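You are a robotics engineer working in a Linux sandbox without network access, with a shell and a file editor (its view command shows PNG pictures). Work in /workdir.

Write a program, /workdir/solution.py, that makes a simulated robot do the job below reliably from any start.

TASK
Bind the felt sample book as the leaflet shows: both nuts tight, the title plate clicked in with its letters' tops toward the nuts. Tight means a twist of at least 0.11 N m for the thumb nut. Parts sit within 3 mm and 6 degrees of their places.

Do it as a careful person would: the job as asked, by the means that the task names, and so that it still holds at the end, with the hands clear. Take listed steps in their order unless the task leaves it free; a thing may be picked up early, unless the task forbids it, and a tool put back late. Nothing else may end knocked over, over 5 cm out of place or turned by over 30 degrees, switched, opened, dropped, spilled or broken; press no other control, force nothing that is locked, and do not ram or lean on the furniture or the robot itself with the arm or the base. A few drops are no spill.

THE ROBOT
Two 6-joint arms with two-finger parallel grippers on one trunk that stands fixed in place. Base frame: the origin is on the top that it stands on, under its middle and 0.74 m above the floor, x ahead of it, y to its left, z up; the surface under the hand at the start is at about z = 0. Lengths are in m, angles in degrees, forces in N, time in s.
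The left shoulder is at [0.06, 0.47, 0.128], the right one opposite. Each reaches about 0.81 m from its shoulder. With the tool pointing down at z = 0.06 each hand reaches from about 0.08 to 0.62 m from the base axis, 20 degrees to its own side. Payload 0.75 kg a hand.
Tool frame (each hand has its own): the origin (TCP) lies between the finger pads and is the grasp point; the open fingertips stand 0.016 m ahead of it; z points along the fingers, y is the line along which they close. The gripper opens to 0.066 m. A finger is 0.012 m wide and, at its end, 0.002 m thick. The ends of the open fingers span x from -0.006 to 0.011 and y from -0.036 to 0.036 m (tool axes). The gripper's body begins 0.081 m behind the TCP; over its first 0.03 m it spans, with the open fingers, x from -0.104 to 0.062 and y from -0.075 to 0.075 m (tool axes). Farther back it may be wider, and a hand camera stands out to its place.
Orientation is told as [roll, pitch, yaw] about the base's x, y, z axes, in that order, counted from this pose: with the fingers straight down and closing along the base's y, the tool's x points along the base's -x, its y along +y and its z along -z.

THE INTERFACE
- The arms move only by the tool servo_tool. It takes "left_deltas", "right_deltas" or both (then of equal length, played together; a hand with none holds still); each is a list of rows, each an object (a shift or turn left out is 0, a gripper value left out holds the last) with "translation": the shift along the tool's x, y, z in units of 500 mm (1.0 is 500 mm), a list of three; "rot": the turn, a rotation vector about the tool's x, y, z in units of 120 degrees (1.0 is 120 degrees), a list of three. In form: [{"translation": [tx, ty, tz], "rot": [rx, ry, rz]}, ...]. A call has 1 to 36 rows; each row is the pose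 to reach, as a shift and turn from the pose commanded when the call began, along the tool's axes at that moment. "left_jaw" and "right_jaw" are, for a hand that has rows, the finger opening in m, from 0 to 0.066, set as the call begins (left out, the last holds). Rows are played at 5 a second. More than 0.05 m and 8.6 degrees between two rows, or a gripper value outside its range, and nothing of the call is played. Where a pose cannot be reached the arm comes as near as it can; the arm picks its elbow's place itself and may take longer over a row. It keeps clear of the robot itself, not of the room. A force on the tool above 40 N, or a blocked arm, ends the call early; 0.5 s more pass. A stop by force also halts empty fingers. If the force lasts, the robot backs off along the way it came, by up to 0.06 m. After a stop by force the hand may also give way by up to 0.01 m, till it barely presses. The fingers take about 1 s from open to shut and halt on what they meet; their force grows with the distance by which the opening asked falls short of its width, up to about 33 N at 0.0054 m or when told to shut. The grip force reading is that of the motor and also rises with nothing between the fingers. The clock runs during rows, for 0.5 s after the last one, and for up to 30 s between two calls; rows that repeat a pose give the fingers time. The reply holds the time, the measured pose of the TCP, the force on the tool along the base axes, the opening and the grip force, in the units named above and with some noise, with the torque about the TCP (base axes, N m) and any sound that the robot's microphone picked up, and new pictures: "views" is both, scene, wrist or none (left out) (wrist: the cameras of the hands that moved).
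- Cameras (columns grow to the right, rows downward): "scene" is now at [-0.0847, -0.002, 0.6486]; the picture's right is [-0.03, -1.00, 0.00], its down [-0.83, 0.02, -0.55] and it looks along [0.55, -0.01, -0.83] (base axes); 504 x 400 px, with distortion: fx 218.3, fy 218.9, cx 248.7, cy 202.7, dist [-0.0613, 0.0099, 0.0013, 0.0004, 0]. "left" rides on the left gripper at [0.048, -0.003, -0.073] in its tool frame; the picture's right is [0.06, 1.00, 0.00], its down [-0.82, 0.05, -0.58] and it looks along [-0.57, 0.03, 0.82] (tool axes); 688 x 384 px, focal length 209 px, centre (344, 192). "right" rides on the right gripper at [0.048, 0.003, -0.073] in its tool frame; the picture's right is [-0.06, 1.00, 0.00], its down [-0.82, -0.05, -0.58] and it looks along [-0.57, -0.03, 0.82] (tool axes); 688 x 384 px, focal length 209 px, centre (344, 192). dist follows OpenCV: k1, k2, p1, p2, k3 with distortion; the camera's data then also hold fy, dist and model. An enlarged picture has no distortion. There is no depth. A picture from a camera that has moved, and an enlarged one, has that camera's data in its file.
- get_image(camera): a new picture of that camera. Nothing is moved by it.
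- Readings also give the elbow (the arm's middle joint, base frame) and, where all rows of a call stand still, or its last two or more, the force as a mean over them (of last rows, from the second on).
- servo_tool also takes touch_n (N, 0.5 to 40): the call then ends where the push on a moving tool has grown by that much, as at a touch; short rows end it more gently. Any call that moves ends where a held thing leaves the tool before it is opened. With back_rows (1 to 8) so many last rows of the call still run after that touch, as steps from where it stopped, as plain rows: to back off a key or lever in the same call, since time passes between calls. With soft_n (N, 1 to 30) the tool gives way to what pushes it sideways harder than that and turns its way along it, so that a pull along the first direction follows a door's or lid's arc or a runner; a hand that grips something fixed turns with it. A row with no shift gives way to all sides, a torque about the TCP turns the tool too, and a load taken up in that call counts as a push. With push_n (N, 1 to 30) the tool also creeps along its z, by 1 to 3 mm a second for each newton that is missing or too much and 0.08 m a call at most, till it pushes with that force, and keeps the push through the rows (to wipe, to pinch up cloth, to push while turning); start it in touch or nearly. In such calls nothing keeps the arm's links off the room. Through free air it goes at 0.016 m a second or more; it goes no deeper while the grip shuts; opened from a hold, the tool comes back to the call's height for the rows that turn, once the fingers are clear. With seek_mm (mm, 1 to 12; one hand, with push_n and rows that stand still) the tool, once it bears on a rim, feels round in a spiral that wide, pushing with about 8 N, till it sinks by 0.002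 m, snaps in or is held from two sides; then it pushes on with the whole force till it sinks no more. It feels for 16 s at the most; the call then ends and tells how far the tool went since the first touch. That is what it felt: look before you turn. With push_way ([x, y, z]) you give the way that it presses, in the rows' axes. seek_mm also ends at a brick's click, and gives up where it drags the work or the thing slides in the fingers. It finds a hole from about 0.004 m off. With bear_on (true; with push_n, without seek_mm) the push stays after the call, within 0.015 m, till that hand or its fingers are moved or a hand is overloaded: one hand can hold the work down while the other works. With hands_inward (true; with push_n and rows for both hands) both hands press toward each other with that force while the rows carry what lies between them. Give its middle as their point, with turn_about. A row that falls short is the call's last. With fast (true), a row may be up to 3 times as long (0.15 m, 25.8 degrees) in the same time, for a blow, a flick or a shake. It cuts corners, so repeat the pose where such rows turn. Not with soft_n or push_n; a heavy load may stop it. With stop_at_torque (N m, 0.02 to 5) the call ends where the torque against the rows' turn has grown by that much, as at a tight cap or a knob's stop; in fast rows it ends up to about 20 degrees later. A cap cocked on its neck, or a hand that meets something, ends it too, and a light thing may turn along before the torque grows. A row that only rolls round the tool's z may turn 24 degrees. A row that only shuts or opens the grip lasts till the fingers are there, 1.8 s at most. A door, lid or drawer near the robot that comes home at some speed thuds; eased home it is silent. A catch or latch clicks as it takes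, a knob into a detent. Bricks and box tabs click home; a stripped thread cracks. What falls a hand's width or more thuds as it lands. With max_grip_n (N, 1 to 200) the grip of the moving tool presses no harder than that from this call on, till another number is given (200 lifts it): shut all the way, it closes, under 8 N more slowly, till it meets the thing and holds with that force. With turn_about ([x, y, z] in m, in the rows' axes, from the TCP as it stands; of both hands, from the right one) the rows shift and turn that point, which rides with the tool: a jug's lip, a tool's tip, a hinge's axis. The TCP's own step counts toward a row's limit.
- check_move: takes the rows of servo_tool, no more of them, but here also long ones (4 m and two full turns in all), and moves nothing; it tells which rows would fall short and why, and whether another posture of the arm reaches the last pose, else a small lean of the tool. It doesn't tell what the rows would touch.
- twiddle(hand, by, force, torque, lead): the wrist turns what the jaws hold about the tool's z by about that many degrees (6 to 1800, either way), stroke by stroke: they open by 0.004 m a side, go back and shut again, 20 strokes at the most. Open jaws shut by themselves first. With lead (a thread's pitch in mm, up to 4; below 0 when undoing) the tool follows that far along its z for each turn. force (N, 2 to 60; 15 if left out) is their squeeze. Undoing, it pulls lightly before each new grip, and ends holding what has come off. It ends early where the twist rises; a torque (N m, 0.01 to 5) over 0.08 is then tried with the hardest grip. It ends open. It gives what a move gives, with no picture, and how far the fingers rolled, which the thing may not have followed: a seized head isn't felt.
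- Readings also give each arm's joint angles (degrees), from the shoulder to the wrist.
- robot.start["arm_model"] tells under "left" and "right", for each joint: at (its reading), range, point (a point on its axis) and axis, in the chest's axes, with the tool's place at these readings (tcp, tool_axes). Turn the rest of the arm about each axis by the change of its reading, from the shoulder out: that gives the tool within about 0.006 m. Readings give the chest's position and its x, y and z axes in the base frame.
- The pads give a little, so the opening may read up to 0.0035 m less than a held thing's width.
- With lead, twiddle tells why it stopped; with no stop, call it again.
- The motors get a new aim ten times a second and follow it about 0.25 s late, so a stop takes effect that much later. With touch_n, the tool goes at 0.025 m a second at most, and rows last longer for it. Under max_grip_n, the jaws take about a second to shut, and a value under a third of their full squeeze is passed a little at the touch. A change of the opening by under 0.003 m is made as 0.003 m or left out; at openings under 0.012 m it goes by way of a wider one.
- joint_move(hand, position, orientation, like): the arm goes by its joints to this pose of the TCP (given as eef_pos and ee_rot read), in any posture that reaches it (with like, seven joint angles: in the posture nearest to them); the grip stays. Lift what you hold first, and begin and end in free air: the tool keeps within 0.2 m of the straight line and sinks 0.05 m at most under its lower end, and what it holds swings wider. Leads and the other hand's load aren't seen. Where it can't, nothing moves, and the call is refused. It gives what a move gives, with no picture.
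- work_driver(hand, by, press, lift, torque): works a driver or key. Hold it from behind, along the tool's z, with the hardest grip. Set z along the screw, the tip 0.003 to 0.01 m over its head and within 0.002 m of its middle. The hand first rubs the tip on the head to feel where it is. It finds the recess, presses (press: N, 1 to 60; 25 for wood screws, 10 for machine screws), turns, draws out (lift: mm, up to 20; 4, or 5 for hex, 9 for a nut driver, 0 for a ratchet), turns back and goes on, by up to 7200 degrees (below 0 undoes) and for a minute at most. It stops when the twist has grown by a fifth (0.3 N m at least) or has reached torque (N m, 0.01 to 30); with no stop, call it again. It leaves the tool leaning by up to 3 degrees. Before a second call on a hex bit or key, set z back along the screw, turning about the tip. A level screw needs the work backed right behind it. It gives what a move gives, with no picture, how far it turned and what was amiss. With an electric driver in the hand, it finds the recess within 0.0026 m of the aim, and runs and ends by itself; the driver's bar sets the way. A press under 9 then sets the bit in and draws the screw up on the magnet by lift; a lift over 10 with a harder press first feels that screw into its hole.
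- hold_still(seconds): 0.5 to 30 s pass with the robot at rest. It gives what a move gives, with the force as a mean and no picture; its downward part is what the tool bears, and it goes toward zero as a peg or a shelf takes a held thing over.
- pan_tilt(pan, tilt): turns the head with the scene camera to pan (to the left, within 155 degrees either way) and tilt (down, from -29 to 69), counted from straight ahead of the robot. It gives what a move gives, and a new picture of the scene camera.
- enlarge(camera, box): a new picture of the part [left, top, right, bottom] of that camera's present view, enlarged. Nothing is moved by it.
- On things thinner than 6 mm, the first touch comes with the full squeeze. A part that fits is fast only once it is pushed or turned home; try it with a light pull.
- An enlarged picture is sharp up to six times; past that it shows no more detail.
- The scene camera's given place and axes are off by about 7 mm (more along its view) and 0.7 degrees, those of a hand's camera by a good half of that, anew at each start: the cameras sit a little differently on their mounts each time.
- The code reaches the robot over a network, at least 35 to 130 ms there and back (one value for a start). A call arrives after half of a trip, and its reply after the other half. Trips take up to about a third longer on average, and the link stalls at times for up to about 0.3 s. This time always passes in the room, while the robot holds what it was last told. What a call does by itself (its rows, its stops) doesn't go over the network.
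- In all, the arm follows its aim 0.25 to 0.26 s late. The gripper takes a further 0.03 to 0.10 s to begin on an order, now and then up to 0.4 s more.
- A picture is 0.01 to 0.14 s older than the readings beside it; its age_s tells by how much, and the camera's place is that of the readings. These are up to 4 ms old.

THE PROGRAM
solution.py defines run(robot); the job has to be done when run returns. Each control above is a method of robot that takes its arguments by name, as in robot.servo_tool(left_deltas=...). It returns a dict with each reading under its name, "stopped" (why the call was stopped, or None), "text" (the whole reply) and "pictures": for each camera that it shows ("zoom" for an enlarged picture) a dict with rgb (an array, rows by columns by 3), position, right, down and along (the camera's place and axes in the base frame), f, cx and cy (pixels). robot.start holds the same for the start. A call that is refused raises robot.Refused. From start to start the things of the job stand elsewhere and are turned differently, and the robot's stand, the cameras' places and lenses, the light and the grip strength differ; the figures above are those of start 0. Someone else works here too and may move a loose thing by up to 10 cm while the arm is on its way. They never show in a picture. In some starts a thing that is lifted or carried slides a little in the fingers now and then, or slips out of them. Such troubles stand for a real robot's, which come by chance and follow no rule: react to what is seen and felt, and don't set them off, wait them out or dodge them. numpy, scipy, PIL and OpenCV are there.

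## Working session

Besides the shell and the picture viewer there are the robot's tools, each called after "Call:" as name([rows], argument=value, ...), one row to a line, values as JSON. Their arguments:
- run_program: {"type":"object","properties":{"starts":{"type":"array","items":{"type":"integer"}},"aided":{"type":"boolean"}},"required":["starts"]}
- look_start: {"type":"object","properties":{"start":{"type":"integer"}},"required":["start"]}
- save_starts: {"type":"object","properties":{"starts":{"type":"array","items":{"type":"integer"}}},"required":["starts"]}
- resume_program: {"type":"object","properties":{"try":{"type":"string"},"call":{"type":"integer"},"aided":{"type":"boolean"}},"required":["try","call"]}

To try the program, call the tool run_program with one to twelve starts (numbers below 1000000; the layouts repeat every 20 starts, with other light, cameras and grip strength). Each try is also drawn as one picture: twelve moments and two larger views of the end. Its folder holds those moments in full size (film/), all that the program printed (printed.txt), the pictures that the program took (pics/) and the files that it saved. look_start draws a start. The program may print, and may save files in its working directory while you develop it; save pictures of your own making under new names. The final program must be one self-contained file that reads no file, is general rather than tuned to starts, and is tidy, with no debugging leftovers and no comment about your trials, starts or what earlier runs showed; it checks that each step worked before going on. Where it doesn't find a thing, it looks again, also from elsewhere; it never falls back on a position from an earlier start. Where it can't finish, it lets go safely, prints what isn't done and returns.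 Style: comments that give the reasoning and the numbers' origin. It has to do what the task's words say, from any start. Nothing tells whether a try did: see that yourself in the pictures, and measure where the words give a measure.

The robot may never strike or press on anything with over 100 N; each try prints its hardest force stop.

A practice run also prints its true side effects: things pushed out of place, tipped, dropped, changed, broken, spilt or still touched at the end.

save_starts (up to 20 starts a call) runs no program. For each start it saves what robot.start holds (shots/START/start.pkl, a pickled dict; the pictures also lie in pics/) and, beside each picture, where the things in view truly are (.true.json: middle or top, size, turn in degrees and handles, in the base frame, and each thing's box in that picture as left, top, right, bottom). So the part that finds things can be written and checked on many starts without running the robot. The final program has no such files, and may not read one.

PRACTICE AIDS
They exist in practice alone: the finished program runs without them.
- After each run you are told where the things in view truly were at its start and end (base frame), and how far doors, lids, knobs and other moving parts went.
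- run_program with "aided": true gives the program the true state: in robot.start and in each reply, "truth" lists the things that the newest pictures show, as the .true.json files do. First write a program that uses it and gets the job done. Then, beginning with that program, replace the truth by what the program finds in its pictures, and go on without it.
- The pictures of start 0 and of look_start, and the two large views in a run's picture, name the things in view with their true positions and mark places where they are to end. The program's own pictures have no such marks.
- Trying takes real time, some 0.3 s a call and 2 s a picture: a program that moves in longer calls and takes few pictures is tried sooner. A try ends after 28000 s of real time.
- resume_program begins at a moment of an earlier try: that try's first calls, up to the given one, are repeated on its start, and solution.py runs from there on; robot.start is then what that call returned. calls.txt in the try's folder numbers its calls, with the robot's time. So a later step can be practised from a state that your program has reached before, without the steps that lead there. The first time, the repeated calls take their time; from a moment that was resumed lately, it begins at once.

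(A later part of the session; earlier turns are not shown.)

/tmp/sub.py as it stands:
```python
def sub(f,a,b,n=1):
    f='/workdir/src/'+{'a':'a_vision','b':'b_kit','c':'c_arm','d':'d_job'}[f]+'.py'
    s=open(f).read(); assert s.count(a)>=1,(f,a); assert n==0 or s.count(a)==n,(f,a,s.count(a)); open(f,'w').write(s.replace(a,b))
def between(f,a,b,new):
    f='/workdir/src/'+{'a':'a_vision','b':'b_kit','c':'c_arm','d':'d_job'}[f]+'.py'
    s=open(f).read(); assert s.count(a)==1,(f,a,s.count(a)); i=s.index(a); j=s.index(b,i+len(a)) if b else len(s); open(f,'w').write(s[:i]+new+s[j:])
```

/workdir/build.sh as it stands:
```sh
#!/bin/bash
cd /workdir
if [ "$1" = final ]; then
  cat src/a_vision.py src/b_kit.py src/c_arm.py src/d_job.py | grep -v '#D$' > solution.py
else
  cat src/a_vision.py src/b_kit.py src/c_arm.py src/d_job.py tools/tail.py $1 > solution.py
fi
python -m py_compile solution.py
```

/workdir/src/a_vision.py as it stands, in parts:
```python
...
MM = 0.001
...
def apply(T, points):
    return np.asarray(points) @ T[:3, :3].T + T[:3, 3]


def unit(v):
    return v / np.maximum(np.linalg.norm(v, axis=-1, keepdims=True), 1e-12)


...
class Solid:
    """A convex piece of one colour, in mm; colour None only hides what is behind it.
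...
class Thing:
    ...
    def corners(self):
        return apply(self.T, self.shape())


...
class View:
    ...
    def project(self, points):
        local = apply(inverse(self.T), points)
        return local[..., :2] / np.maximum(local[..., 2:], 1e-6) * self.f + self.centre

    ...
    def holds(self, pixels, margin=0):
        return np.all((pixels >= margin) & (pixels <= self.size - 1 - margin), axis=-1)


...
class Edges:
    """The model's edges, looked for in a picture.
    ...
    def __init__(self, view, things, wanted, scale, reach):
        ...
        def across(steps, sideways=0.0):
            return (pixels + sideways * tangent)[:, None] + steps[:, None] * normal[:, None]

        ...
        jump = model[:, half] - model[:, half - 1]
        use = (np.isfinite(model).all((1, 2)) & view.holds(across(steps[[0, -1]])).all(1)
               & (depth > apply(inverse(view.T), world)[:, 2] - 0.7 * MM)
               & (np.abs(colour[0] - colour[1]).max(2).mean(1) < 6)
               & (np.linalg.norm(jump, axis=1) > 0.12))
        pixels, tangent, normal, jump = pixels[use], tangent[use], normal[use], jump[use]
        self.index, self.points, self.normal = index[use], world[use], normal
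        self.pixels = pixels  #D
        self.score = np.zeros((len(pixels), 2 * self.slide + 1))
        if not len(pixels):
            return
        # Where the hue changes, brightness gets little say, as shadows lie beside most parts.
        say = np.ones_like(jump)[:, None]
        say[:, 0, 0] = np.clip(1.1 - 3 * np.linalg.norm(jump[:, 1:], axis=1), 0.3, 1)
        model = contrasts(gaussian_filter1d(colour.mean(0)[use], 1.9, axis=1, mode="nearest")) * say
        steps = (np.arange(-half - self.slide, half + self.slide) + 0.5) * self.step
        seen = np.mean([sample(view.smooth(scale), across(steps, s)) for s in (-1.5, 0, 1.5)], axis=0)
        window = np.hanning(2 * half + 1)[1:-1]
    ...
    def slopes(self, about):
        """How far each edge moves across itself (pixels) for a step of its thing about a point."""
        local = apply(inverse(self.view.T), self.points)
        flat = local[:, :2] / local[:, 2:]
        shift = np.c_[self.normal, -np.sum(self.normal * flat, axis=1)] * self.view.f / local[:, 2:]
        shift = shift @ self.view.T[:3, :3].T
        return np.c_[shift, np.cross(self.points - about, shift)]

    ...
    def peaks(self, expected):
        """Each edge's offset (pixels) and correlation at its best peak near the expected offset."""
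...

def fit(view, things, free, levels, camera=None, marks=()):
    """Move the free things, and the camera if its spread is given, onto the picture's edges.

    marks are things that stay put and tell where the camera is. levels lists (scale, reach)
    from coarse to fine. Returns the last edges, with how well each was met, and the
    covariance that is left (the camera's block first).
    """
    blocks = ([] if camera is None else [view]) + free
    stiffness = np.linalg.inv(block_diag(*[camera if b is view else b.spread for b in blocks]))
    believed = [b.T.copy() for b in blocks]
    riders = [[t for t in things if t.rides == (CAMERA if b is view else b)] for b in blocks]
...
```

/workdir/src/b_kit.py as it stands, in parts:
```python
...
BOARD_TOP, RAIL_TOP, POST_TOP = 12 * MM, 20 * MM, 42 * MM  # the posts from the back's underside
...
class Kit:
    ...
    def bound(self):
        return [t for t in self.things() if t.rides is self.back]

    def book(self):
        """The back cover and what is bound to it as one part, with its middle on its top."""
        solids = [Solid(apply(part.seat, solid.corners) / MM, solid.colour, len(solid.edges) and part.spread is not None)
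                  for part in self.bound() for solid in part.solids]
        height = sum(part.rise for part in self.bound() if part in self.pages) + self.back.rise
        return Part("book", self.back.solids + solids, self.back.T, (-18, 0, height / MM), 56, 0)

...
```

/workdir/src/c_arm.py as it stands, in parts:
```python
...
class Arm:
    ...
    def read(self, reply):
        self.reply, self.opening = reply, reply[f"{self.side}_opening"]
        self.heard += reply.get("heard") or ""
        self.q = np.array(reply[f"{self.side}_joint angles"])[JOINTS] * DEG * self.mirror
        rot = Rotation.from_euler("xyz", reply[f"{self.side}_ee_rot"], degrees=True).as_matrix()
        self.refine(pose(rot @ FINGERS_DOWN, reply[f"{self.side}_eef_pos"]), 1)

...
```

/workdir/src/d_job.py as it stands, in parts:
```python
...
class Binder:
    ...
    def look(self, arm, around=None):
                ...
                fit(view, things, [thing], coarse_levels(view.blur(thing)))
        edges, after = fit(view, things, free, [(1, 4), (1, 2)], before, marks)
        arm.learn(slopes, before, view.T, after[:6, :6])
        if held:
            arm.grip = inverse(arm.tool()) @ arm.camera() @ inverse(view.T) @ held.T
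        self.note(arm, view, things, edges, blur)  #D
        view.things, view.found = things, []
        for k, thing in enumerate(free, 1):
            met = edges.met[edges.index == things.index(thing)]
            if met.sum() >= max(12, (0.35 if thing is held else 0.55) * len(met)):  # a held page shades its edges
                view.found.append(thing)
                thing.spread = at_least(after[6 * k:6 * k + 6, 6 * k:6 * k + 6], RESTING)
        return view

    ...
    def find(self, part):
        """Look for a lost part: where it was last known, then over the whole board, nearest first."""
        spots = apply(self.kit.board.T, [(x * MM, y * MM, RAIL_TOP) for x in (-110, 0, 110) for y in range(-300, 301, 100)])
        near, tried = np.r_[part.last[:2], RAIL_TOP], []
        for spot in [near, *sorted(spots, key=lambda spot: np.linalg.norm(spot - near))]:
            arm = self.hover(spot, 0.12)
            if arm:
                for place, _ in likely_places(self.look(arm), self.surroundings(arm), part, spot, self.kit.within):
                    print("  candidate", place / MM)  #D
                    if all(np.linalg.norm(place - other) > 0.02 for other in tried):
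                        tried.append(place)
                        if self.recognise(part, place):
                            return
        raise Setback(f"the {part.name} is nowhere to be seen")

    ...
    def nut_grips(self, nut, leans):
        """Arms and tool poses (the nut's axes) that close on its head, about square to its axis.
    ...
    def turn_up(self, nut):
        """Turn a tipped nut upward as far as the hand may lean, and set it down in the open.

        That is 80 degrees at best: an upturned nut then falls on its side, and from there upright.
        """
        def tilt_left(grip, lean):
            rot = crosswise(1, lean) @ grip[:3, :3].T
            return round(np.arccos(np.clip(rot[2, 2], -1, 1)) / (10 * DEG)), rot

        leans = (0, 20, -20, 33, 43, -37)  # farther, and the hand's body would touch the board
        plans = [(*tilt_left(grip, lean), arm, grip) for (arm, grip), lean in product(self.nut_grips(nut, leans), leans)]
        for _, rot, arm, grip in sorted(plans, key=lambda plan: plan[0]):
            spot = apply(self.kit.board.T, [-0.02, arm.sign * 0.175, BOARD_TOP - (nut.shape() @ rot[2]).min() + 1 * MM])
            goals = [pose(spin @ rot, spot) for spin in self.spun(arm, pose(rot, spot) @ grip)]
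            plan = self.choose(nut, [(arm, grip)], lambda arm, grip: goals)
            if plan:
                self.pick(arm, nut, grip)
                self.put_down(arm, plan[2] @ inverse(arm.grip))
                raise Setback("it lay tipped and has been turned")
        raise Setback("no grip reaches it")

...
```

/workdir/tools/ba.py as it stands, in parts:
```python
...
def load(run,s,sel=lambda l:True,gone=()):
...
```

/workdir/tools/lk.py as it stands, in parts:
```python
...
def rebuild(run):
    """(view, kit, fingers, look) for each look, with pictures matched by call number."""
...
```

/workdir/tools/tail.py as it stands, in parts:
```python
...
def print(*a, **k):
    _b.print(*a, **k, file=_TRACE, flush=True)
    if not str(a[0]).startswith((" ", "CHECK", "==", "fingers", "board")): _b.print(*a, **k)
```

View /workdir/pics/m.png

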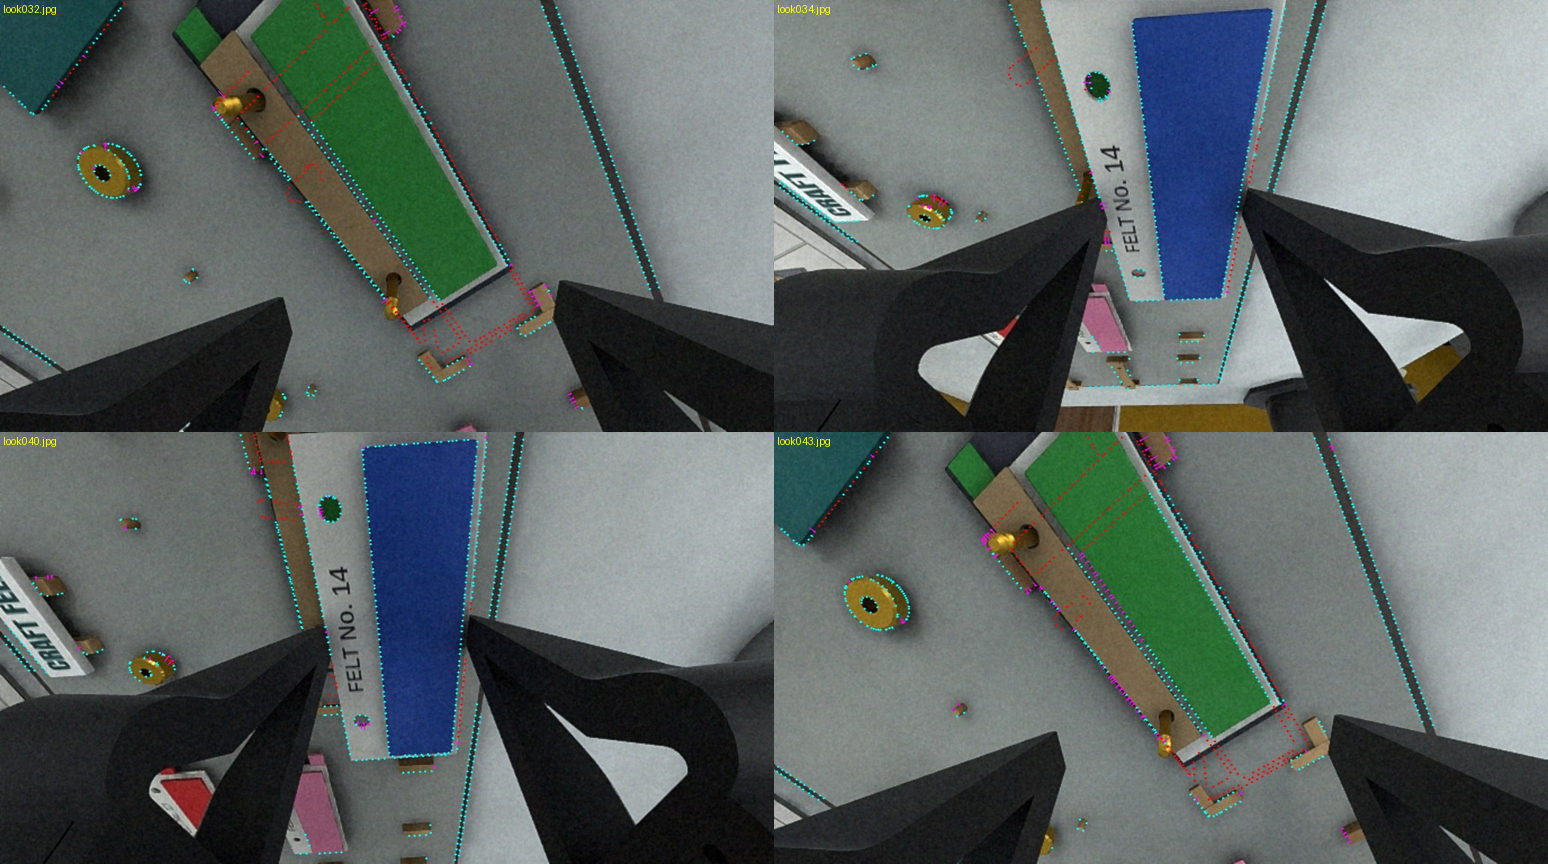

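```bash
cd /workdir && sed -n '/SABOTAGE/,$p' runs/055_start146/trace.txt | cut -c1-150 | sed -n '13,19p'; cat > tools/dirs.py <<'E'
exec(open('/workdir/tools/lk.py').read())
import collections
rows=[]
for run in sys.argv[1:]:
    get,L=rebuild(run)
    for i in range(6,len(L['looks'])):
        v,kit,fg,l=get(i)
        for p in kit.pages+[kit.plate]:
            if p.rides is kit.back and p.name in l['things']: p.T=l['things'][p.name]
        things=kit.things()+[fg]
        free=[t for t in things if t.spread is not None and v.holds(v.project(t.corners())).any()]
        if not free: continue
        E=Edges(v,things,[things.index(t) for t in free],1,2)
        off,peak=E.peaks(np.zeros(len(E.index))); met=(peak>0.7)&(abs(off)<1.2)
        S=E.slopes(np.zeros(3))[:,:3]
        for t in free:
            m=E.index==things.index(t)
            if m.sum()<12: continue
            s=unit(S[m]@t.T[:3,:2]); across=np.abs(s[:,1])>np.abs(s[:,0])
            kind='held' if t.name==l['held'] else 'bound' if t.rides is kit.back else 'back' if t is kit.back else 'loose'
            rows.append((run,i,t.name,kind,met[m].sum(),m.sum(),met[m][across].sum(),across.sum(),met[m][~across].sum(),(~across).sum(),float(np.linalg.norm(apply(t.T,t.middle)-l['tool'][:3,3]))))
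pickle.dump(rows,open('/tmp/dirs_%s.pkl'%sys.argv[1],'wb'))
E
(python tools/dirs.py 050_start121 050_start123 050_start130 050_start133 & python tools/dirs.py 050_start136 050_start140 050_start146 050_start152; wait); python - <<'E'
import pickle,numpy as np
R=pickle.load(open('/tmp/dirs_050_start121.pkl','rb'))+pickle.load(open('/tmp/dirs_050_start136.pkl','rb'))
for kind in ('held','bound','back','loose'):
  for nm in ('leaf','spacer','cover','plate','nut'):
    r=[x for x in R if x[3]==kind and nm in x[2] and x[4]>=max(12,(0.35 if kind=='held' else 0.55)*x[5]) and x[10]<0.12]
    if not r: continue
    s=np.array([(x[6]+1)/(x[7]+2) for x in r if x[7]>=10]); s2=np.array([(x[8]+1)/(x[9]+2) for x in r if x[9]>=10])
    print(kind,nm,len(r),len(s),np.percentile(s,[0,1,5,20,50]).round(2) if len(s) else '',np.percentile(s2,[0,1,5,20,50]).round(2) if len(s2) else '')
E
```

```text
  look 28 call 126 right blur 0.8 met 0.63 of 796 back cover:36/173 thumb nut:11/11 thumb nut:77/81
  look 29 call 127 right blur 0.7 met 0.64 of 802 back cover:42/175 thumb nut:15/15 thumb nut:84/85
  nest [True, True] [ 18.87  -2.59   0.     0.     0.   -17.12]
  shut 0.0551 [ -17.15    3.54    3.72 1000.  ]
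  look 30 call 136 right blur 1.0 met 0.78 of 603 back cover:62/123 thumb nut:10/17 thumb nut:0/0
  look 31 call 147 right blur 1.6 met 0.65 of 792 back cover:50/171 thumb nut:7/7 thumb nut:78/81
  look 32 call 148 right blur 0.8 met 0.65 of 802 back cover:51/170 thumb nut:8/8 thumb nut:80/81
held leaf 114 114 [0.4  0.43 0.66 0.74 0.84] [0.66 0.73 0.78 0.83 0.91]
held spacer 117 117 [0.33 0.4  0.47 0.69 0.85] [0.53 0.56 0.61 0.86 0.91]
held cover 16 16 [0.91 0.91 0.92 0.93 0.94] [0.93 0.93 0.95 0.95 0.97]
held plate 18 17 [0.39 0.4  0.42 0.75 0.92] [0.51 0.53 0.6  0.77 0.89]
held nut 39 38 [0.4  0.41 0.49 0.65 0.76] [0.42 0.43 0.49 0.6  0.78]
bound leaf 197 75 [0.04 0.04 0.13 0.74 0.91] [0.66 0.71 0.87 0.98 0.99]
bound spacer 166 12 [0.08 0.09 0.13 0.18 0.5 ] [0.55 0.58 0.64 0.81 0.91]
bound cover 406 397 [0.25 0.62 0.84 0.94 0.95] [0.49 0.67 0.88 0.96 0.99]
bound plate 15 6 [0.59 0.61 0.68 0.94 0.95] [0.43 0.44 0.46 0.54 0.81]
back cover 295 55 [0.41 0.41 0.49 0.6  0.81] [0.47 0.52 0.6  0.77 0.88]
loose leaf 65 51 [0.91 0.93 0.95 0.97 0.97] [0.92 0.94 0.97 0.98 0.99]
loose spacer 66 59 [0.67 0.69 0.71 0.78 0.88] [0.57 0.62 0.66 0.73 0.94]
loose cover 27 27 [0.67 0.68 0.71 0.79 0.89] [0.66 0.66 0.67 0.72 0.94]
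loose plate 35 17 [0.59 0.6  0.66 0.83 0.94] [0.54 0.57 0.68 0.76 0.88]
loose nut 681 674 [0.36 0.5  0.58 0.66 0.77] [0.42 0.51 0.61 0.69 0.85]
```

```bash
cd /workdir && python - <<'E'
exec(open('/tmp/sub.py').read())
sub('a','''

def fit(view, things, free''','''
    def bear_out(self, index, T, share):
        """Whether this share of a thing's edges is met, and about a third of those that run either way.

        A long thing that has moved along itself still has its sides where they were.
        """
        own = self.index == index
        ends = np.abs(self.slopes(T[:3, 3])[:, :3] @ T[:3, :2]).argmax(1) == 1
        return (self.met[own].sum() >= max(12, share * own.sum())
                and all(3 * self.met[some].sum() + 8 >= some.sum() for some in (own & ends, own & ~ends)))


def fit(view, things, free''')
sub('a','''        self.score = np.zeros((len(pixels), 2 * self.slide + 1))
''','''        self.score, self.met = np.zeros((len(pixels), 2 * self.slide + 1)), np.zeros(len(pixels), bool)
''')
sub('d','''            met = edges.met[edges.index == things.index(thing)]
            if met.sum() >= max(12, (0.35 if thing is held else 0.55) * len(met)):  # a held page shades its edges
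''','''            if edges.bear_out(things.index(thing), thing.T, 0.35 if thing is held else 0.55):  # the hand shades it
''')
sub('b','''        solids = [Solid(apply(part.seat, solid.corners) / MM, solid.colour, len(solid.edges) and part.spread is not None)
                  for part in self.bound() for solid in part.solids]
''','''        solids = [Solid(apply(part.seat, solid.corners) / MM, solid.colour,
                        edges=len(solid.edges) > 0 and part.spread is not None)
                  for part in self.bound() for solid in part.solids]
''')
sub('d','''        spots = apply(self.kit.board.T, [(x * MM, y * MM, RAIL_TOP) for x in (-110, 0, 110) for y in range(-300, 301, 100)])
''','''        grid = product((-110, 0, 110), range(-300, 301, 100))
        spots = apply(self.kit.board.T, [(x * MM, y * MM, RAIL_TOP) for x, y in grid])
''')
sub('d','''        plans = [(*tilt_left(grip, lean), arm, grip) for (arm, grip), lean in product(self.nut_grips(nut, leans), leans)]
''','''        plans = [(*tilt_left(grip, lean), arm, grip) for arm, grip in self.nut_grips(nut, leans) for lean in leans]
''')
E
./build.sh
```

```text
(no output)
```

Call:
run_program(starts=[200,201,202,203,204,205,206,207,208,209])

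```text
start 200: the program ran to its end; ended at 885 s after 704 calls; force stops 0; side effects: none; picture: runs/056_start200/film.png
truly, at the start (base frame, m): green sample leaf middle [0.275, 0.164, 0.022], turned -90.0 degrees; spacer strip middle [0.275, 0.325, 0.022], turned -90.0 degrees; blue sample leaf middle [0.455, -0.186, 0.022], turned -90.0 degrees; spacer strip middle [0.365, 0.325, 0.022], turned -90.0 degrees; red sample leaf middle [0.455, 0.164, 0.022], turned -90.0 degrees; spacer strip middle [0.455, 0.325, 0.022], turned -90.0 degrees; yellow sample leaf middle [0.275, -0.186, 0.022], turned -90.0 degrees; spacer strip middle [0.275, -0.345, 0.022], turned -90.0 degrees; pink sample leaf middle [0.365, 0.164, 0.022], turned -90.0 degrees; spacer strip middle [0.365, -0.345, 0.022], turned -90.0 degrees; front cover middle [0.365, -0.181, 0.023], turned -90.0 degrees; thumb nut middle [0.43, 0.059, 0.019], turned 75.0 degrees; thumb nut middle [0.388, 0.02, 0.019], turned -176.0 degrees; title plate middle [0.465, -0.01, 0.023], turned -90.0 degrees; back cover middle [0.305, -0.01, 0.033], turned -90.0 degrees; sample book kit board middle [0.365, -0.01, 0.01], turned -90.0 degrees
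truly, at the end (base frame, m): green sample leaf middle [0.304, -0.011, 0.019], turned -90.0 degrees; spacer strip middle [0.322, -0.01, 0.02], turned -90.0 degrees; blue sample leaf middle [0.304, -0.011, 0.024], turned -90.0 degrees; spacer strip middle [0.322, -0.01, 0.025], turned -90.0 degrees; red sample leaf middle [0.304, -0.011, 0.029], turned -90.0 degrees; spacer strip middle [0.322, -0.01, 0.03], turned -90.0 degrees; yellow sample leaf middle [0.304, -0.011, 0.034], turned -90.0 degrees; spacer strip middle [0.323, -0.01, 0.035], turned -90.0 degrees; pink sample leaf middle [0.304, -0.011, 0.039], turned -90.0 degrees; spacer strip middle [0.322, -0.01, 0.04], turned -91.0 degrees; front cover middle [0.304, -0.006, 0.044], turned -90.0 degrees; thumb nut middle [0.322, 0.029, 0.051], turned 9.0 degrees; thumb nut middle [0.322, -0.051, 0.051], turned -173.0 degrees; title plate middle [0.295, -0.006, 0.048], turned -91.0 degrees; back cover middle [0.304, -0.011, 0.033], turned -90.0 degrees; sample book kit board middle [0.365, -0.01, 0.01], turned -90.0 degrees
The book is bound.
real 1026 cpu 49

start 201: the program ran to its end; ended at 1523 s after 1220 calls; force stops 0; side effects: none; picture: runs/056_start201/film.png
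truly, at the start (base frame, m): green sample leaf middle [0.275, 0.164, 0.022], turned -90.0 degrees; spacer strip middle [0.275, 0.325, 0.022], turned -90.0 degrees; blue sample leaf middle [0.455, -0.186, 0.022], turned -90.0 degrees; spacer strip middle [0.365, 0.325, 0.022], turned -90.0 degrees; red sample leaf middle [0.455, 0.164, 0.022], turned -90.0 degrees; spacer strip middle [0.455, 0.325, 0.022], turned -90.0 degrees; yellow sample leaf middle [0.275, -0.186, 0.022], turned -90.0 degrees; spacer strip middle [0.275, -0.345, 0.022], turned -90.0 degrees; pink sample leaf middle [0.365, 0.164, 0.022], turned -90.0 degrees; spacer strip middle [0.365, -0.345, 0.022], turned -90.0 degrees; front cover middle [0.365, -0.181, 0.023], turned -90.0 degrees; thumb nut middle [0.47, 0.05, 0.019], turned 125.0 degrees; thumb nut middle [0.456, -0.071, 0.019], turned 67.0 degrees; title plate middle [0.465, -0.01, 0.023], turned -90.0 degrees; back cover middle [0.305, -0.01, 0.033], turned -90.0 degrees; sample book kit board middle [0.365, -0.01, 0.01], turned -90.0 degrees
truly, at the end (base frame, m): green sample leaf middle [0.304, -0.013, 0.019], turned -90.0 degrees; blue sample leaf middle [0.304, -0.013, 0.024], turned -90.0 degrees; red sample leaf middle [0.304, -0.013, 0.029], turned -90.0 degrees; yellow sample leaf middle [0.306, -0.013, 0.034], turned -90.0 degrees; pink sample leaf middle [0.304, -0.013, 0.039], turned -90.0 degrees; front cover middle [0.305, -0.008, 0.044], turned -90.0 degrees; thumb nut middle [0.323, 0.028, 0.051], turned 65.0 degrees; thumb nut middle [0.323, -0.052, 0.051], turned 39.0 degrees; title plate middle [0.296, -0.008, 0.048], turned -91.0 degrees; back cover middle [0.305, -0.012, 0.033], turned -90.0 degrees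; sample book kit board middle [0.365, -0.011, 0.01], turned -90.0 degrees
spacer 5: it is not in the fingers as it should be
front cover: stopped in row 5 (right hand): the held thing left the tool; the commanded pose is now the measured one
thumb nut: it is not where it was
thumb nut: stopped in row 2 (left hand): the held thing left the tool; the commanded pose is now the measured one
The book is bound.
real 1887 cpu 88

start 202: the program ran to its end; ended at 956 s after 770 calls; force stops 0; side effects: none; picture: runs/056_start202/film.png
truly, at the start (base frame, m): green sample leaf middle [0.275, 0.164, 0.022], turned -90.0 degrees; spacer strip middle [0.275, 0.325, 0.022], turned -90.0 degrees; blue sample leaf middle [0.455, -0.186, 0.022], turned -90.0 degrees; spacer strip middle [0.365, 0.325, 0.022], turned -90.0 degrees; red sample leaf middle [0.455, 0.164, 0.022], turned -90.0 degrees; spacer strip middle [0.455, 0.325, 0.022], turned -90.0 degrees; yellow sample leaf middle [0.275, -0.186, 0.022], turned -90.0 degrees; spacer strip middle [0.275, -0.345, 0.022], turned -90.0 degrees; pink sample leaf middle [0.365, 0.164, 0.022], turned -90.0 degrees; spacer strip middle [0.365, -0.345, 0.022], turned -90.0 degrees; front cover middle [0.365, -0.181, 0.023], turned -90.0 degrees; thumb nut middle [0.388, -0.089, 0.019], turned 163.0 degrees; thumb nut middle [0.395, -0.013, 0.019], turned 69.0 degrees; title plate middle [0.465, -0.01, 0.023], turned -90.0 degrees; back cover middle [0.305, -0.01, 0.033], turned -90.0 degrees; sample book kit board middle [0.365, -0.01, 0.01], turned -90.0 degrees
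truly, at the end (base frame, m): green sample leaf middle [0.304, -0.011, 0.019], turned -91.0 degrees; blue sample leaf middle [0.304, -0.011, 0.024], turned -91.0 degrees; red sample leaf middle [0.306, -0.011, 0.029], turned -91.0 degrees; yellow sample leaf middle [0.305, -0.012, 0.034], turned -90.0 degrees; pink sample leaf middle [0.305, -0.012, 0.039], turned -90.0 degrees; front cover middle [0.305, -0.007, 0.044], turned -90.0 degrees; thumb nut middle [0.323, 0.03, 0.051], turned 43.0 degrees; thumb nut middle [0.323, -0.05, 0.051], turned 43.0 degrees; title plate middle [0.296, -0.007, 0.048], turned -91.0 degrees; back cover middle [0.305, -0.01, 0.033], turned -91.0 degrees; sample book kit board middle [0.365, -0.01, 0.01], turned -90.0 degrees
thumb nut: it is not where it was
The book is bound.
real 1091 cpu 58

start 203: the program ran to its end; ended at 885 s after 731 calls; force stops 0; side effects: none; picture: runs/056_start203/film.png
truly, at the start (base frame, m): green sample leaf middle [0.275, 0.164, 0.022], turned -90.0 degrees; spacer strip middle [0.275, 0.325, 0.022], turned -90.0 degrees; blue sample leaf middle [0.455, -0.186, 0.022], turned -90.0 degrees; spacer strip middle [0.365, 0.325, 0.022], turned -90.0 degrees; red sample leaf middle [0.455, 0.164, 0.022], turned -90.0 degrees; spacer strip middle [0.455, 0.325, 0.022], turned -90.0 degrees; yellow sample leaf middle [0.275, -0.186, 0.022], turned -90.0 degrees; spacer strip middle [0.275, -0.345, 0.022], turned -90.0 degrees; pink sample leaf middle [0.365, 0.164, 0.022], turned -90.0 degrees; spacer strip middle [0.365, -0.345, 0.022], turned -90.0 degrees; front cover middle [0.365, -0.181, 0.023], turned -90.0 degrees; thumb nut middle [0.49, 0.051, 0.019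], turned 110.0 degrees; thumb nut middle [0.377, -0.03, 0.019], turned -80.0 degrees; title plate middle [0.465, -0.01, 0.023], turned -90.0 degrees; back cover middle [0.305, -0.01, 0.033], turned -90.0 degrees; sample book kit board middle [0.365, -0.01, 0.01], turned -90.0 degrees
truly, at the end (base frame, m): green sample leaf middle [0.304, -0.011, 0.019], turned -90.0 degrees; blue sample leaf middle [0.304, -0.011, 0.024], turned -90.0 degrees; red sample leaf middle [0.304, -0.011, 0.029], turned -90.0 degrees; yellow sample leaf middle [0.304, -0.012, 0.034], turned -90.0 degrees; pink sample leaf middle [0.304, -0.012, 0.039], turned -90.0 degrees; spacer strip middle [0.323, -0.011, 0.04], turned -90.0 degrees; front cover middle [0.305, -0.006, 0.044], turned -90.0 degrees; thumb nut middle [0.322, 0.03, 0.051], turned 64.0 degrees; thumb nut middle [0.322, -0.05, 0.051], turned -83.0 degrees; title plate middle [0.296, -0.006, 0.048], turned -91.0 degrees; back cover middle [0.304, -0.01, 0.033], turned -90.0 degrees; sample book kit board middle [0.365, -0.01, 0.01], turned -90.0 degrees
The book is bound.
real 1110 cpu 51

start 204: the program ran to its end; ended at 1000 s after 847 calls; force stops 0; side effects: none; picture: runs/056_start204/film.png
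truly, at the start (base frame, m): green sample leaf middle [0.275, 0.214, 0.022], turned -90.0 degrees; spacer strip middle [0.275, 0.375, 0.022], turned -90.0 degrees; blue sample leaf middle [0.455, -0.136, 0.022], turned -90.0 degrees; spacer strip middle [0.365, 0.375, 0.022], turned -90.0 degrees; red sample leaf middle [0.455, 0.214, 0.022], turned -90.0 degrees; spacer strip middle [0.455, 0.375, 0.022], turned -90.0 degrees; yellow sample leaf middle [0.275, -0.136, 0.022], turned -90.0 degrees; spacer strip middle [0.275, -0.295, 0.022], turned -90.0 degrees; pink sample leaf middle [0.365, 0.214, 0.022], turned -90.0 degrees; spacer strip middle [0.365, -0.295, 0.022], turned -90.0 degrees; front cover middle [0.365, -0.131, 0.023], turned -90.0 degrees; thumb nut middle [0.503, 0.069, 0.019], turned 41.0 degrees; thumb nut middle [0.361, 0.05, 0.019], turned 50.0 degrees; title plate middle [0.465, 0.04, 0.023], turned -90.0 degrees; back cover middle [0.305, 0.04, 0.033], turned -90.0 degrees; sample book kit board middle [0.365, 0.04, 0.01], turned -90.0 degrees
truly, at the end (base frame, m): green sample leaf middle [0.304, 0.038, 0.019], turned -90.0 degrees; spacer strip middle [0.323, 0.039, 0.02], turned -90.0 degrees; blue sample leaf middle [0.304, 0.038, 0.024], turned -90.0 degrees; spacer strip middle [0.323, 0.039, 0.025], turned -90.0 degrees; red sample leaf middle [0.305, 0.038, 0.029], turned -90.0 degrees; spacer strip middle [0.323, 0.039, 0.03], turned -90.0 degrees; yellow sample leaf middle [0.305, 0.038, 0.034], turned -90.0 degrees; spacer strip middle [0.323, 0.039, 0.035], turned -91.0 degrees; pink sample leaf middle [0.305, 0.038, 0.039], turned -91.0 degrees; spacer strip middle [0.322, 0.039, 0.04], turned -90.0 degrees; front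 cover middle [0.305, 0.043, 0.044], turned -90.0 degrees; thumb nut middle [0.322, 0.08, 0.051], turned -23.0 degrees; thumb nut middle [0.322, 0.0, 0.051], turned -16.0 degrees; title plate middle [0.296, 0.043, 0.048], turned -90.0 degrees; back cover middle [0.304, 0.04, 0.033], turned -90.0 degrees; sample book kit board middle [0.365, 0.04, 0.01], turned -90.0 degrees
The book is bound.
real 1242 cpu 57

start 205: the program ran to its end; ended at 978 s after 769 calls; force stops 0; side effects: none; picture: runs/056_start205/film.png
truly, at the start (base frame, m): green sample leaf middle [0.275, 0.164, 0.022], turned -90.0 degrees; spacer strip middle [0.275, 0.325, 0.022], turned -90.0 degrees; blue sample leaf middle [0.455, -0.186, 0.022], turned -90.0 degrees; spacer strip middle [0.365, 0.325, 0.022], turned -90.0 degrees; red sample leaf middle [0.455, 0.164, 0.022], turned -90.0 degrees; spacer strip middle [0.455, 0.325, 0.022], turned -90.0 degrees; yellow sample leaf middle [0.275, -0.186, 0.022], turned -90.0 degrees; spacer strip middle [0.275, -0.345, 0.022], turned -90.0 degrees; pink sample leaf middle [0.365, 0.164, 0.022], turned -90.0 degrees; spacer strip middle [0.365, -0.345, 0.022], turned -90.0 degrees; front cover middle [0.365, -0.181, 0.023], turned -90.0 degrees; thumb nut middle [0.383, 0.006, 0.019], turned 89.0 degrees; thumb nut middle [0.465, -0.081, 0.019], turned 46.0 degrees; title plate middle [0.465, -0.01, 0.023], turned -90.0 degrees; back cover middle [0.305, -0.01, 0.033], turned -90.0 degrees; sample book kit board middle [0.365, -0.01, 0.01], turned -90.0 degrees
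truly, at the end (base frame, m): green sample leaf middle [0.303, -0.011, 0.019], turned -90.0 degrees; blue sample leaf middle [0.304, -0.01, 0.024], turned -91.0 degrees; red sample leaf middle [0.304, -0.01, 0.029], turned -91.0 degrees; yellow sample leaf middle [0.304, -0.011, 0.034], turned -90.0 degrees; pink sample leaf middle [0.304, -0.01, 0.039], turned -90.0 degrees; front cover middle [0.304, -0.005, 0.044], turned -90.0 degrees; thumb nut middle [0.322, 0.031, 0.051], turned 64.0 degrees; thumb nut middle [0.322, -0.049, 0.051], turned 33.0 degrees; title plate middle [0.295, -0.005, 0.048], turned -90.0 degrees; back cover middle [0.304, -0.009, 0.033], turned -90.0 degrees; sample book kit board middle [0.365, -0.01, 0.01], turned -90.0 degrees
The book is bound.
real 1191 cpu 52

start 206: the program ran to its end; ended at 1005 s after 829 calls; force stops 0; side effects: none; picture: runs/056_start206/film.png
truly, at the start (base frame, m): green sample leaf middle [0.275, 0.114, 0.022], turned -90.0 degrees; spacer strip middle [0.275, 0.275, 0.022], turned -90.0 degrees; blue sample leaf middle [0.455, -0.236, 0.022], turned -90.0 degrees; spacer strip middle [0.365, 0.275, 0.022], turned -90.0 degrees; red sample leaf middle [0.455, 0.114, 0.022], turned -90.0 degrees; spacer strip middle [0.455, 0.275, 0.022], turned -90.0 degrees; yellow sample leaf middle [0.275, -0.236, 0.022], turned -90.0 degrees; spacer strip middle [0.275, -0.395, 0.022], turned -90.0 degrees; pink sample leaf middle [0.365, 0.114, 0.022], turned -90.0 degrees; spacer strip middle [0.365, -0.395, 0.022], turned -90.0 degrees; front cover middle [0.365, -0.231, 0.023], turned -90.0 degrees; thumb nut middle [0.423, -0.029, 0.019], turned -172.0 degrees; thumb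 nut middle [0.387, -0.145, 0.019], turned 150.0 degrees; title plate middle [0.465, -0.06, 0.023], turned -90.0 degrees; back cover middle [0.305, -0.06, 0.033], turned -90.0 degrees; sample book kit board middle [0.365, -0.06, 0.01], turned -90.0 degrees
truly, at the end (base frame, m): green sample leaf middle [0.304, -0.061, 0.019], turned -91.0 degrees; blue sample leaf middle [0.305, -0.061, 0.024], turned -91.0 degrees; spacer strip middle [0.323, -0.059, 0.025], turned -91.0 degrees; red sample leaf middle [0.304, -0.061, 0.029], turned -91.0 degrees; spacer strip middle [0.323, -0.059, 0.03], turned -91.0 degrees; yellow sample leaf middle [0.304, -0.062, 0.034], turned -91.0 degrees; spacer strip middle [0.323, -0.06, 0.035], turned -91.0 degrees; pink sample leaf middle [0.304, -0.061, 0.039], turned -91.0 degrees; spacer strip middle [0.322, -0.061, 0.04], turned -91.0 degrees; front cover middle [0.305, -0.057, 0.044], turned -90.0 degrees; thumb nut middle [0.323, -0.02, 0.051], turned 180.0 degrees; thumb nut middle [0.323, -0.1, 0.051], turned 121.0 degrees; title plate middle [0.296, -0.057, 0.048], turned -91.0 degrees; back cover middle [0.305, -0.06, 0.033], turned -91.0 degrees; sample book kit board middle [0.365, -0.06, 0.01], turned -90.0 degrees
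title plate: it is not where it was
The book is bound.
real 1105 cpu 58

start 207: the program ran to its end; ended at 962 s after 766 calls; force stops 0; side effects: none; picture: runs/056_start207/film.png
truly, at the start (base frame, m): green sample leaf middle [0.275, 0.164, 0.022], turned -90.0 degrees; spacer strip middle [0.275, 0.325, 0.022], turned -90.0 degrees; blue sample leaf middle [0.455, -0.186, 0.022], turned -90.0 degrees; spacer strip middle [0.365, 0.325, 0.022], turned -90.0 degrees; red sample leaf middle [0.455, 0.164, 0.022], turned -90.0 degrees; spacer strip middle [0.455, 0.325, 0.022], turned -90.0 degrees; yellow sample leaf middle [0.275, -0.186, 0.022], turned -90.0 degrees; spacer strip middle [0.275, -0.345, 0.022], turned -90.0 degrees; pink sample leaf middle [0.365, 0.164, 0.022], turned -90.0 degrees; spacer strip middle [0.365, -0.345, 0.022], turned -90.0 degrees; front cover middle [0.365, -0.181, 0.023], turned -90.0 degrees; thumb nut middle [0.4, 0.072, 0.019], turned -149.0 degrees; title plate middle [0.465, -0.01, 0.023], turned -90.0 degrees; back cover middle [0.305, -0.01, 0.033], turned -90.0 degrees; sample book kit board middle [0.365, -0.01, 0.01], turned -90.0 degrees; leaflet middle [0.625, -0.01, 0.133], turned -90.0 degrees
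truly, at the end (base frame, m): green sample leaf middle [0.304, -0.012, 0.019], turned -90.0 degrees; spacer strip middle [0.321, -0.01, 0.02], turned -90.0 degrees; blue sample leaf middle [0.304, -0.013, 0.024], turned -90.0 degrees; spacer strip middle [0.321, -0.01, 0.025], turned -90.0 degrees; red sample leaf middle [0.304, -0.012, 0.029], turned -90.0 degrees; yellow sample leaf middle [0.305, -0.012, 0.034], turned -90.0 degrees; spacer strip middle [0.323, -0.011, 0.035], turned -90.0 degrees; pink sample leaf middle [0.304, -0.012, 0.039], turned -90.0 degrees; spacer strip middle [0.322, -0.011, 0.04], turned -90.0 degrees; front cover middle [0.304, -0.007, 0.044], turned -90.0 degrees; thumb nut middle [0.322, 0.029, 0.051], turned -174.0 degrees; thumb nut middle [0.322, -0.051, 0.051], turned 168.0 degrees; title plate middle [0.295, -0.007, 0.048], turned -90.0 degrees; back cover middle [0.304, -0.011, 0.033], turned -90.0 degrees; sample book kit board middle [0.365, -0.01, 0.01], turned -90.0 degrees
The book is bound.
real 1067 cpu 54

start 208: the program ran to its end; ended at 952 s after 771 calls; force stops 0; side effects: none; picture: runs/056_start208/film.png
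truly, at the start (base frame, m): green sample leaf middle [0.275, 0.164, 0.022], turned -90.0 degrees; spacer strip middle [0.275, 0.325, 0.022], turned -90.0 degrees; blue sample leaf middle [0.455, -0.186, 0.022], turned -90.0 degrees; spacer strip middle [0.365, 0.325, 0.022], turned -90.0 degrees; red sample leaf middle [0.455, 0.164, 0.022], turned -90.0 degrees; spacer strip middle [0.455, 0.325, 0.022], turned -90.0 degrees; yellow sample leaf middle [0.275, -0.186, 0.022], turned -90.0 degrees; spacer strip middle [0.275, -0.345, 0.022], turned -90.0 degrees; pink sample leaf middle [0.365, 0.164, 0.022], turned -90.0 degrees; spacer strip middle [0.365, -0.345, 0.022], turned -90.0 degrees; front cover middle [0.365, -0.181, 0.023], turned -90.0 degrees; thumb nut middle [0.485, 0.068, 0.019], turned 78.0 degrees; thumb nut middle [0.43, -0.072, 0.019], turned -56.0 degrees; title plate middle [0.465, -0.01, 0.023], turned -90.0 degrees; back cover middle [0.305, -0.01, 0.033], turned -90.0 degrees; sample book kit board middle [0.365, -0.01, 0.01], turned -90.0 degrees
truly, at the end (base frame, m): green sample leaf middle [0.305, -0.013, 0.019], turned -90.0 degrees; blue sample leaf middle [0.305, -0.012, 0.024], turned -90.0 degrees; red sample leaf middle [0.305, -0.013, 0.029], turned -90.0 degrees; yellow sample leaf middle [0.306, -0.013, 0.034], turned -90.0 degrees; pink sample leaf middle [0.305, -0.013, 0.039], turned -90.0 degrees; front cover middle [0.306, -0.007, 0.044], turned -90.0 degrees; thumb nut middle [0.323, 0.029, 0.051], turned 11.0 degrees; thumb nut middle [0.323, -0.051, 0.051], turned -94.0 degrees; title plate middle [0.297, -0.007, 0.048], turned -91.0 degrees; back cover middle [0.305, -0.011, 0.033], turned -90.0 degrees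; sample book kit board middle [0.365, -0.01, 0.01], turned -90.0 degrees
The book is bound.
real 1089 cpu 50

start 209: the program ran to its end; ended at 1021 s after 781 calls; force stops 0; side effects: none; picture: runs/056_start209/film.png
truly, at the start (base frame, m): green sample leaf middle [0.275, 0.164, 0.022], turned -90.0 degrees; spacer strip middle [0.275, 0.325, 0.022], turned -90.0 degrees; blue sample leaf middle [0.455, -0.186, 0.022], turned -90.0 degrees; spacer strip middle [0.365, 0.325, 0.022], turned -90.0 degrees; red sample leaf middle [0.455, 0.164, 0.022], turned -90.0 degrees; spacer strip middle [0.455, 0.325, 0.022], turned -90.0 degrees; yellow sample leaf middle [0.275, -0.186, 0.022], turned -90.0 degrees; spacer strip middle [0.275, -0.345, 0.022], turned -90.0 degrees; pink sample leaf middle [0.365, 0.164, 0.022], turned -90.0 degrees; spacer strip middle [0.365, -0.345, 0.022], turned -90.0 degrees; front cover middle [0.365, -0.181, 0.023], turned -90.0 degrees; thumb nut middle [0.5, -0.034, 0.019], turned 167.0 degrees; thumb nut middle [0.432, -0.089, 0.019], turned -44.0 degrees; title plate middle [0.465, -0.01, 0.023], turned -90.0 degrees; back cover middle [0.305, -0.01, 0.033], turned -90.0 degrees; sample book kit board middle [0.365, -0.01, 0.01], turned -90.0 degrees
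truly, at the end (base frame, m): green sample leaf middle [0.303, -0.01, 0.019], turned -90.0 degrees; blue sample leaf middle [0.303, -0.01, 0.024], turned -90.0 degrees; red sample leaf middle [0.303, -0.01, 0.029], turned -90.0 degrees; yellow sample leaf middle [0.303, -0.011, 0.034], turned -90.0 degrees; pink sample leaf middle [0.304, -0.011, 0.039], turned -90.0 degrees; spacer strip middle [0.322, -0.01, 0.04], turned -90.0 degrees; front cover middle [0.304, -0.005, 0.044], turned -90.0 degrees; thumb nut middle [0.322, -0.049, 0.051], turned -177.0 degrees; thumb nut middle [0.322, 0.031, 0.051], turned 155.0 degrees; title plate middle [0.295, -0.005, 0.048], turned -90.0 degrees; back cover middle [0.304, -0.009, 0.033], turned -90.0 degrees; sample book kit board middle [0.365, -0.01, 0.01], turned -90.0 degrees
The book is bound.
real 1233 cpu 53
```

```bash
cd /workdir; cp -r src /tmp/src_v9; python tools/summ2.py 056 | grep -v "b1l1$" | cut -c1-260; grep -c "no click" runs/056*/trace.txt; ls runs/056_start201/film | head -20
```

```text
## 056_start200
   green leaf b1l4
   red leaf b1l6
   thumb nut b1l0 s11d0
   thumb nut b1l0 s10d0
   title plate !The book is bound.! !real 1026 cpu 49! b1l0
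## 056_start201
   spacer 2 b1l17
   red leaf b1l3
   spacer 3 b1l6
   pink leaf b1l3
   spacer 5 !it is not in the fingers as it should be! seen2x190@0deg[366,-352,20] b8l5
   front cover STOP631 !stopped in row 5 (right hand): the held thing left the tool;! seen1x154@0deg[308,-19,41] b2l15
   thumb nut b1l0 s11d1
   thumb nut !it is not where it was! seen1x119@0deg[404,90,13] STOP1036 !stopped in row 2 (left hand): the held thing left the tool; ! b1l0 s14d3
   title plate !The book is bound.! !real 1887 cpu 88! b1l0
## 056_start202
   green leaf b1l4
   thumb nut b1l0 s10d1
   thumb nut !it is not where it was! seen1x117@0deg[367,-11,13] b1l0 s11d1
   title plate !The book is bound.! !real 1091 cpu 58! b1l0
## 056_start203
   spacer 1 b1l11
   spacer 2 b1l2
   red leaf b1l3
   spacer 3 b1l2
   thumb nut b1l0 s10d0
   thumb nut b1l0 s10d0
   title plate !The book is bound.! !real 1110 cpu 51! b1l0
## 056_start204
   yellow leaf b1l3
   spacer 4 b1l4
   front cover b1l2
   thumb nut b1l0 s20d4
   thumb nut b1l0 s11d2
   title plate !The book is bound.! !real 1242 cpu 57! b1l0
## 056_start205
   spacer 2 b1l2
   spacer 3 b1l3
   spacer 5 b1l5
   thumb nut b1l0 s10d1
   thumb nut b1l0 s12d3
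   title plate !The book is bound.! !real 1191 cpu 52! b1l0
## 056_start206
   spacer 1 b1l3
   spacer 2 b1l6
   red leaf b1l2
   thumb nut b1l0 s11d4
   thumb nut b1l0 s11d4
   title plate !it is not where it was! seen2x104@3deg[454,-49,21] !The book is bound.! !real 1105 cpu 58! b1l0
## 056_start207
   red leaf b1l3
   front cover b1l3
   thumb nut b1l0 s12d3
   thumb nut b1l0 s10d7
   title plate !The book is bound.! !real 1067 cpu 54! b1l0
## 056_start208
   thumb nut b1l0 s11d8
   thumb nut b1l0 s12d1
   title plate !The book is bound.! !real 1089 cpu 50! b1l0
## 056_start209
   green leaf b1l4
   spacer 2 b1l9
   red leaf b1l8
   spacer 3 b1l4
   pink leaf b1l2
   front cover b1l2
   thumb nut b1l0 s10d3
   thumb nut b1l0 s10d1
   title plate !The book is bound.! !real 1233 cpu 53! b1l0
runs/056_start200/trace.txt:0
runs/056_start201/trace.txt:0
runs/056_start202/trace.txt:0
runs/056_start203/trace.txt:0
runs/056_start204/trace.txt:0
runs/056_start205/trace.txt:0
runs/056_start206/trace.txt:0
runs/056_start207/trace.txt:0
runs/056_start208/trace.txt:0
runs/056_start209/trace.txt:0
00_0s.png
01_55s.png
02_103s.png
03_148s.png
04_235s.png
05_360s.png
06_547s.png
07_720s.png
08_888s.png
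09_1038s.png
10_1277s.png
11_1523s.png
```

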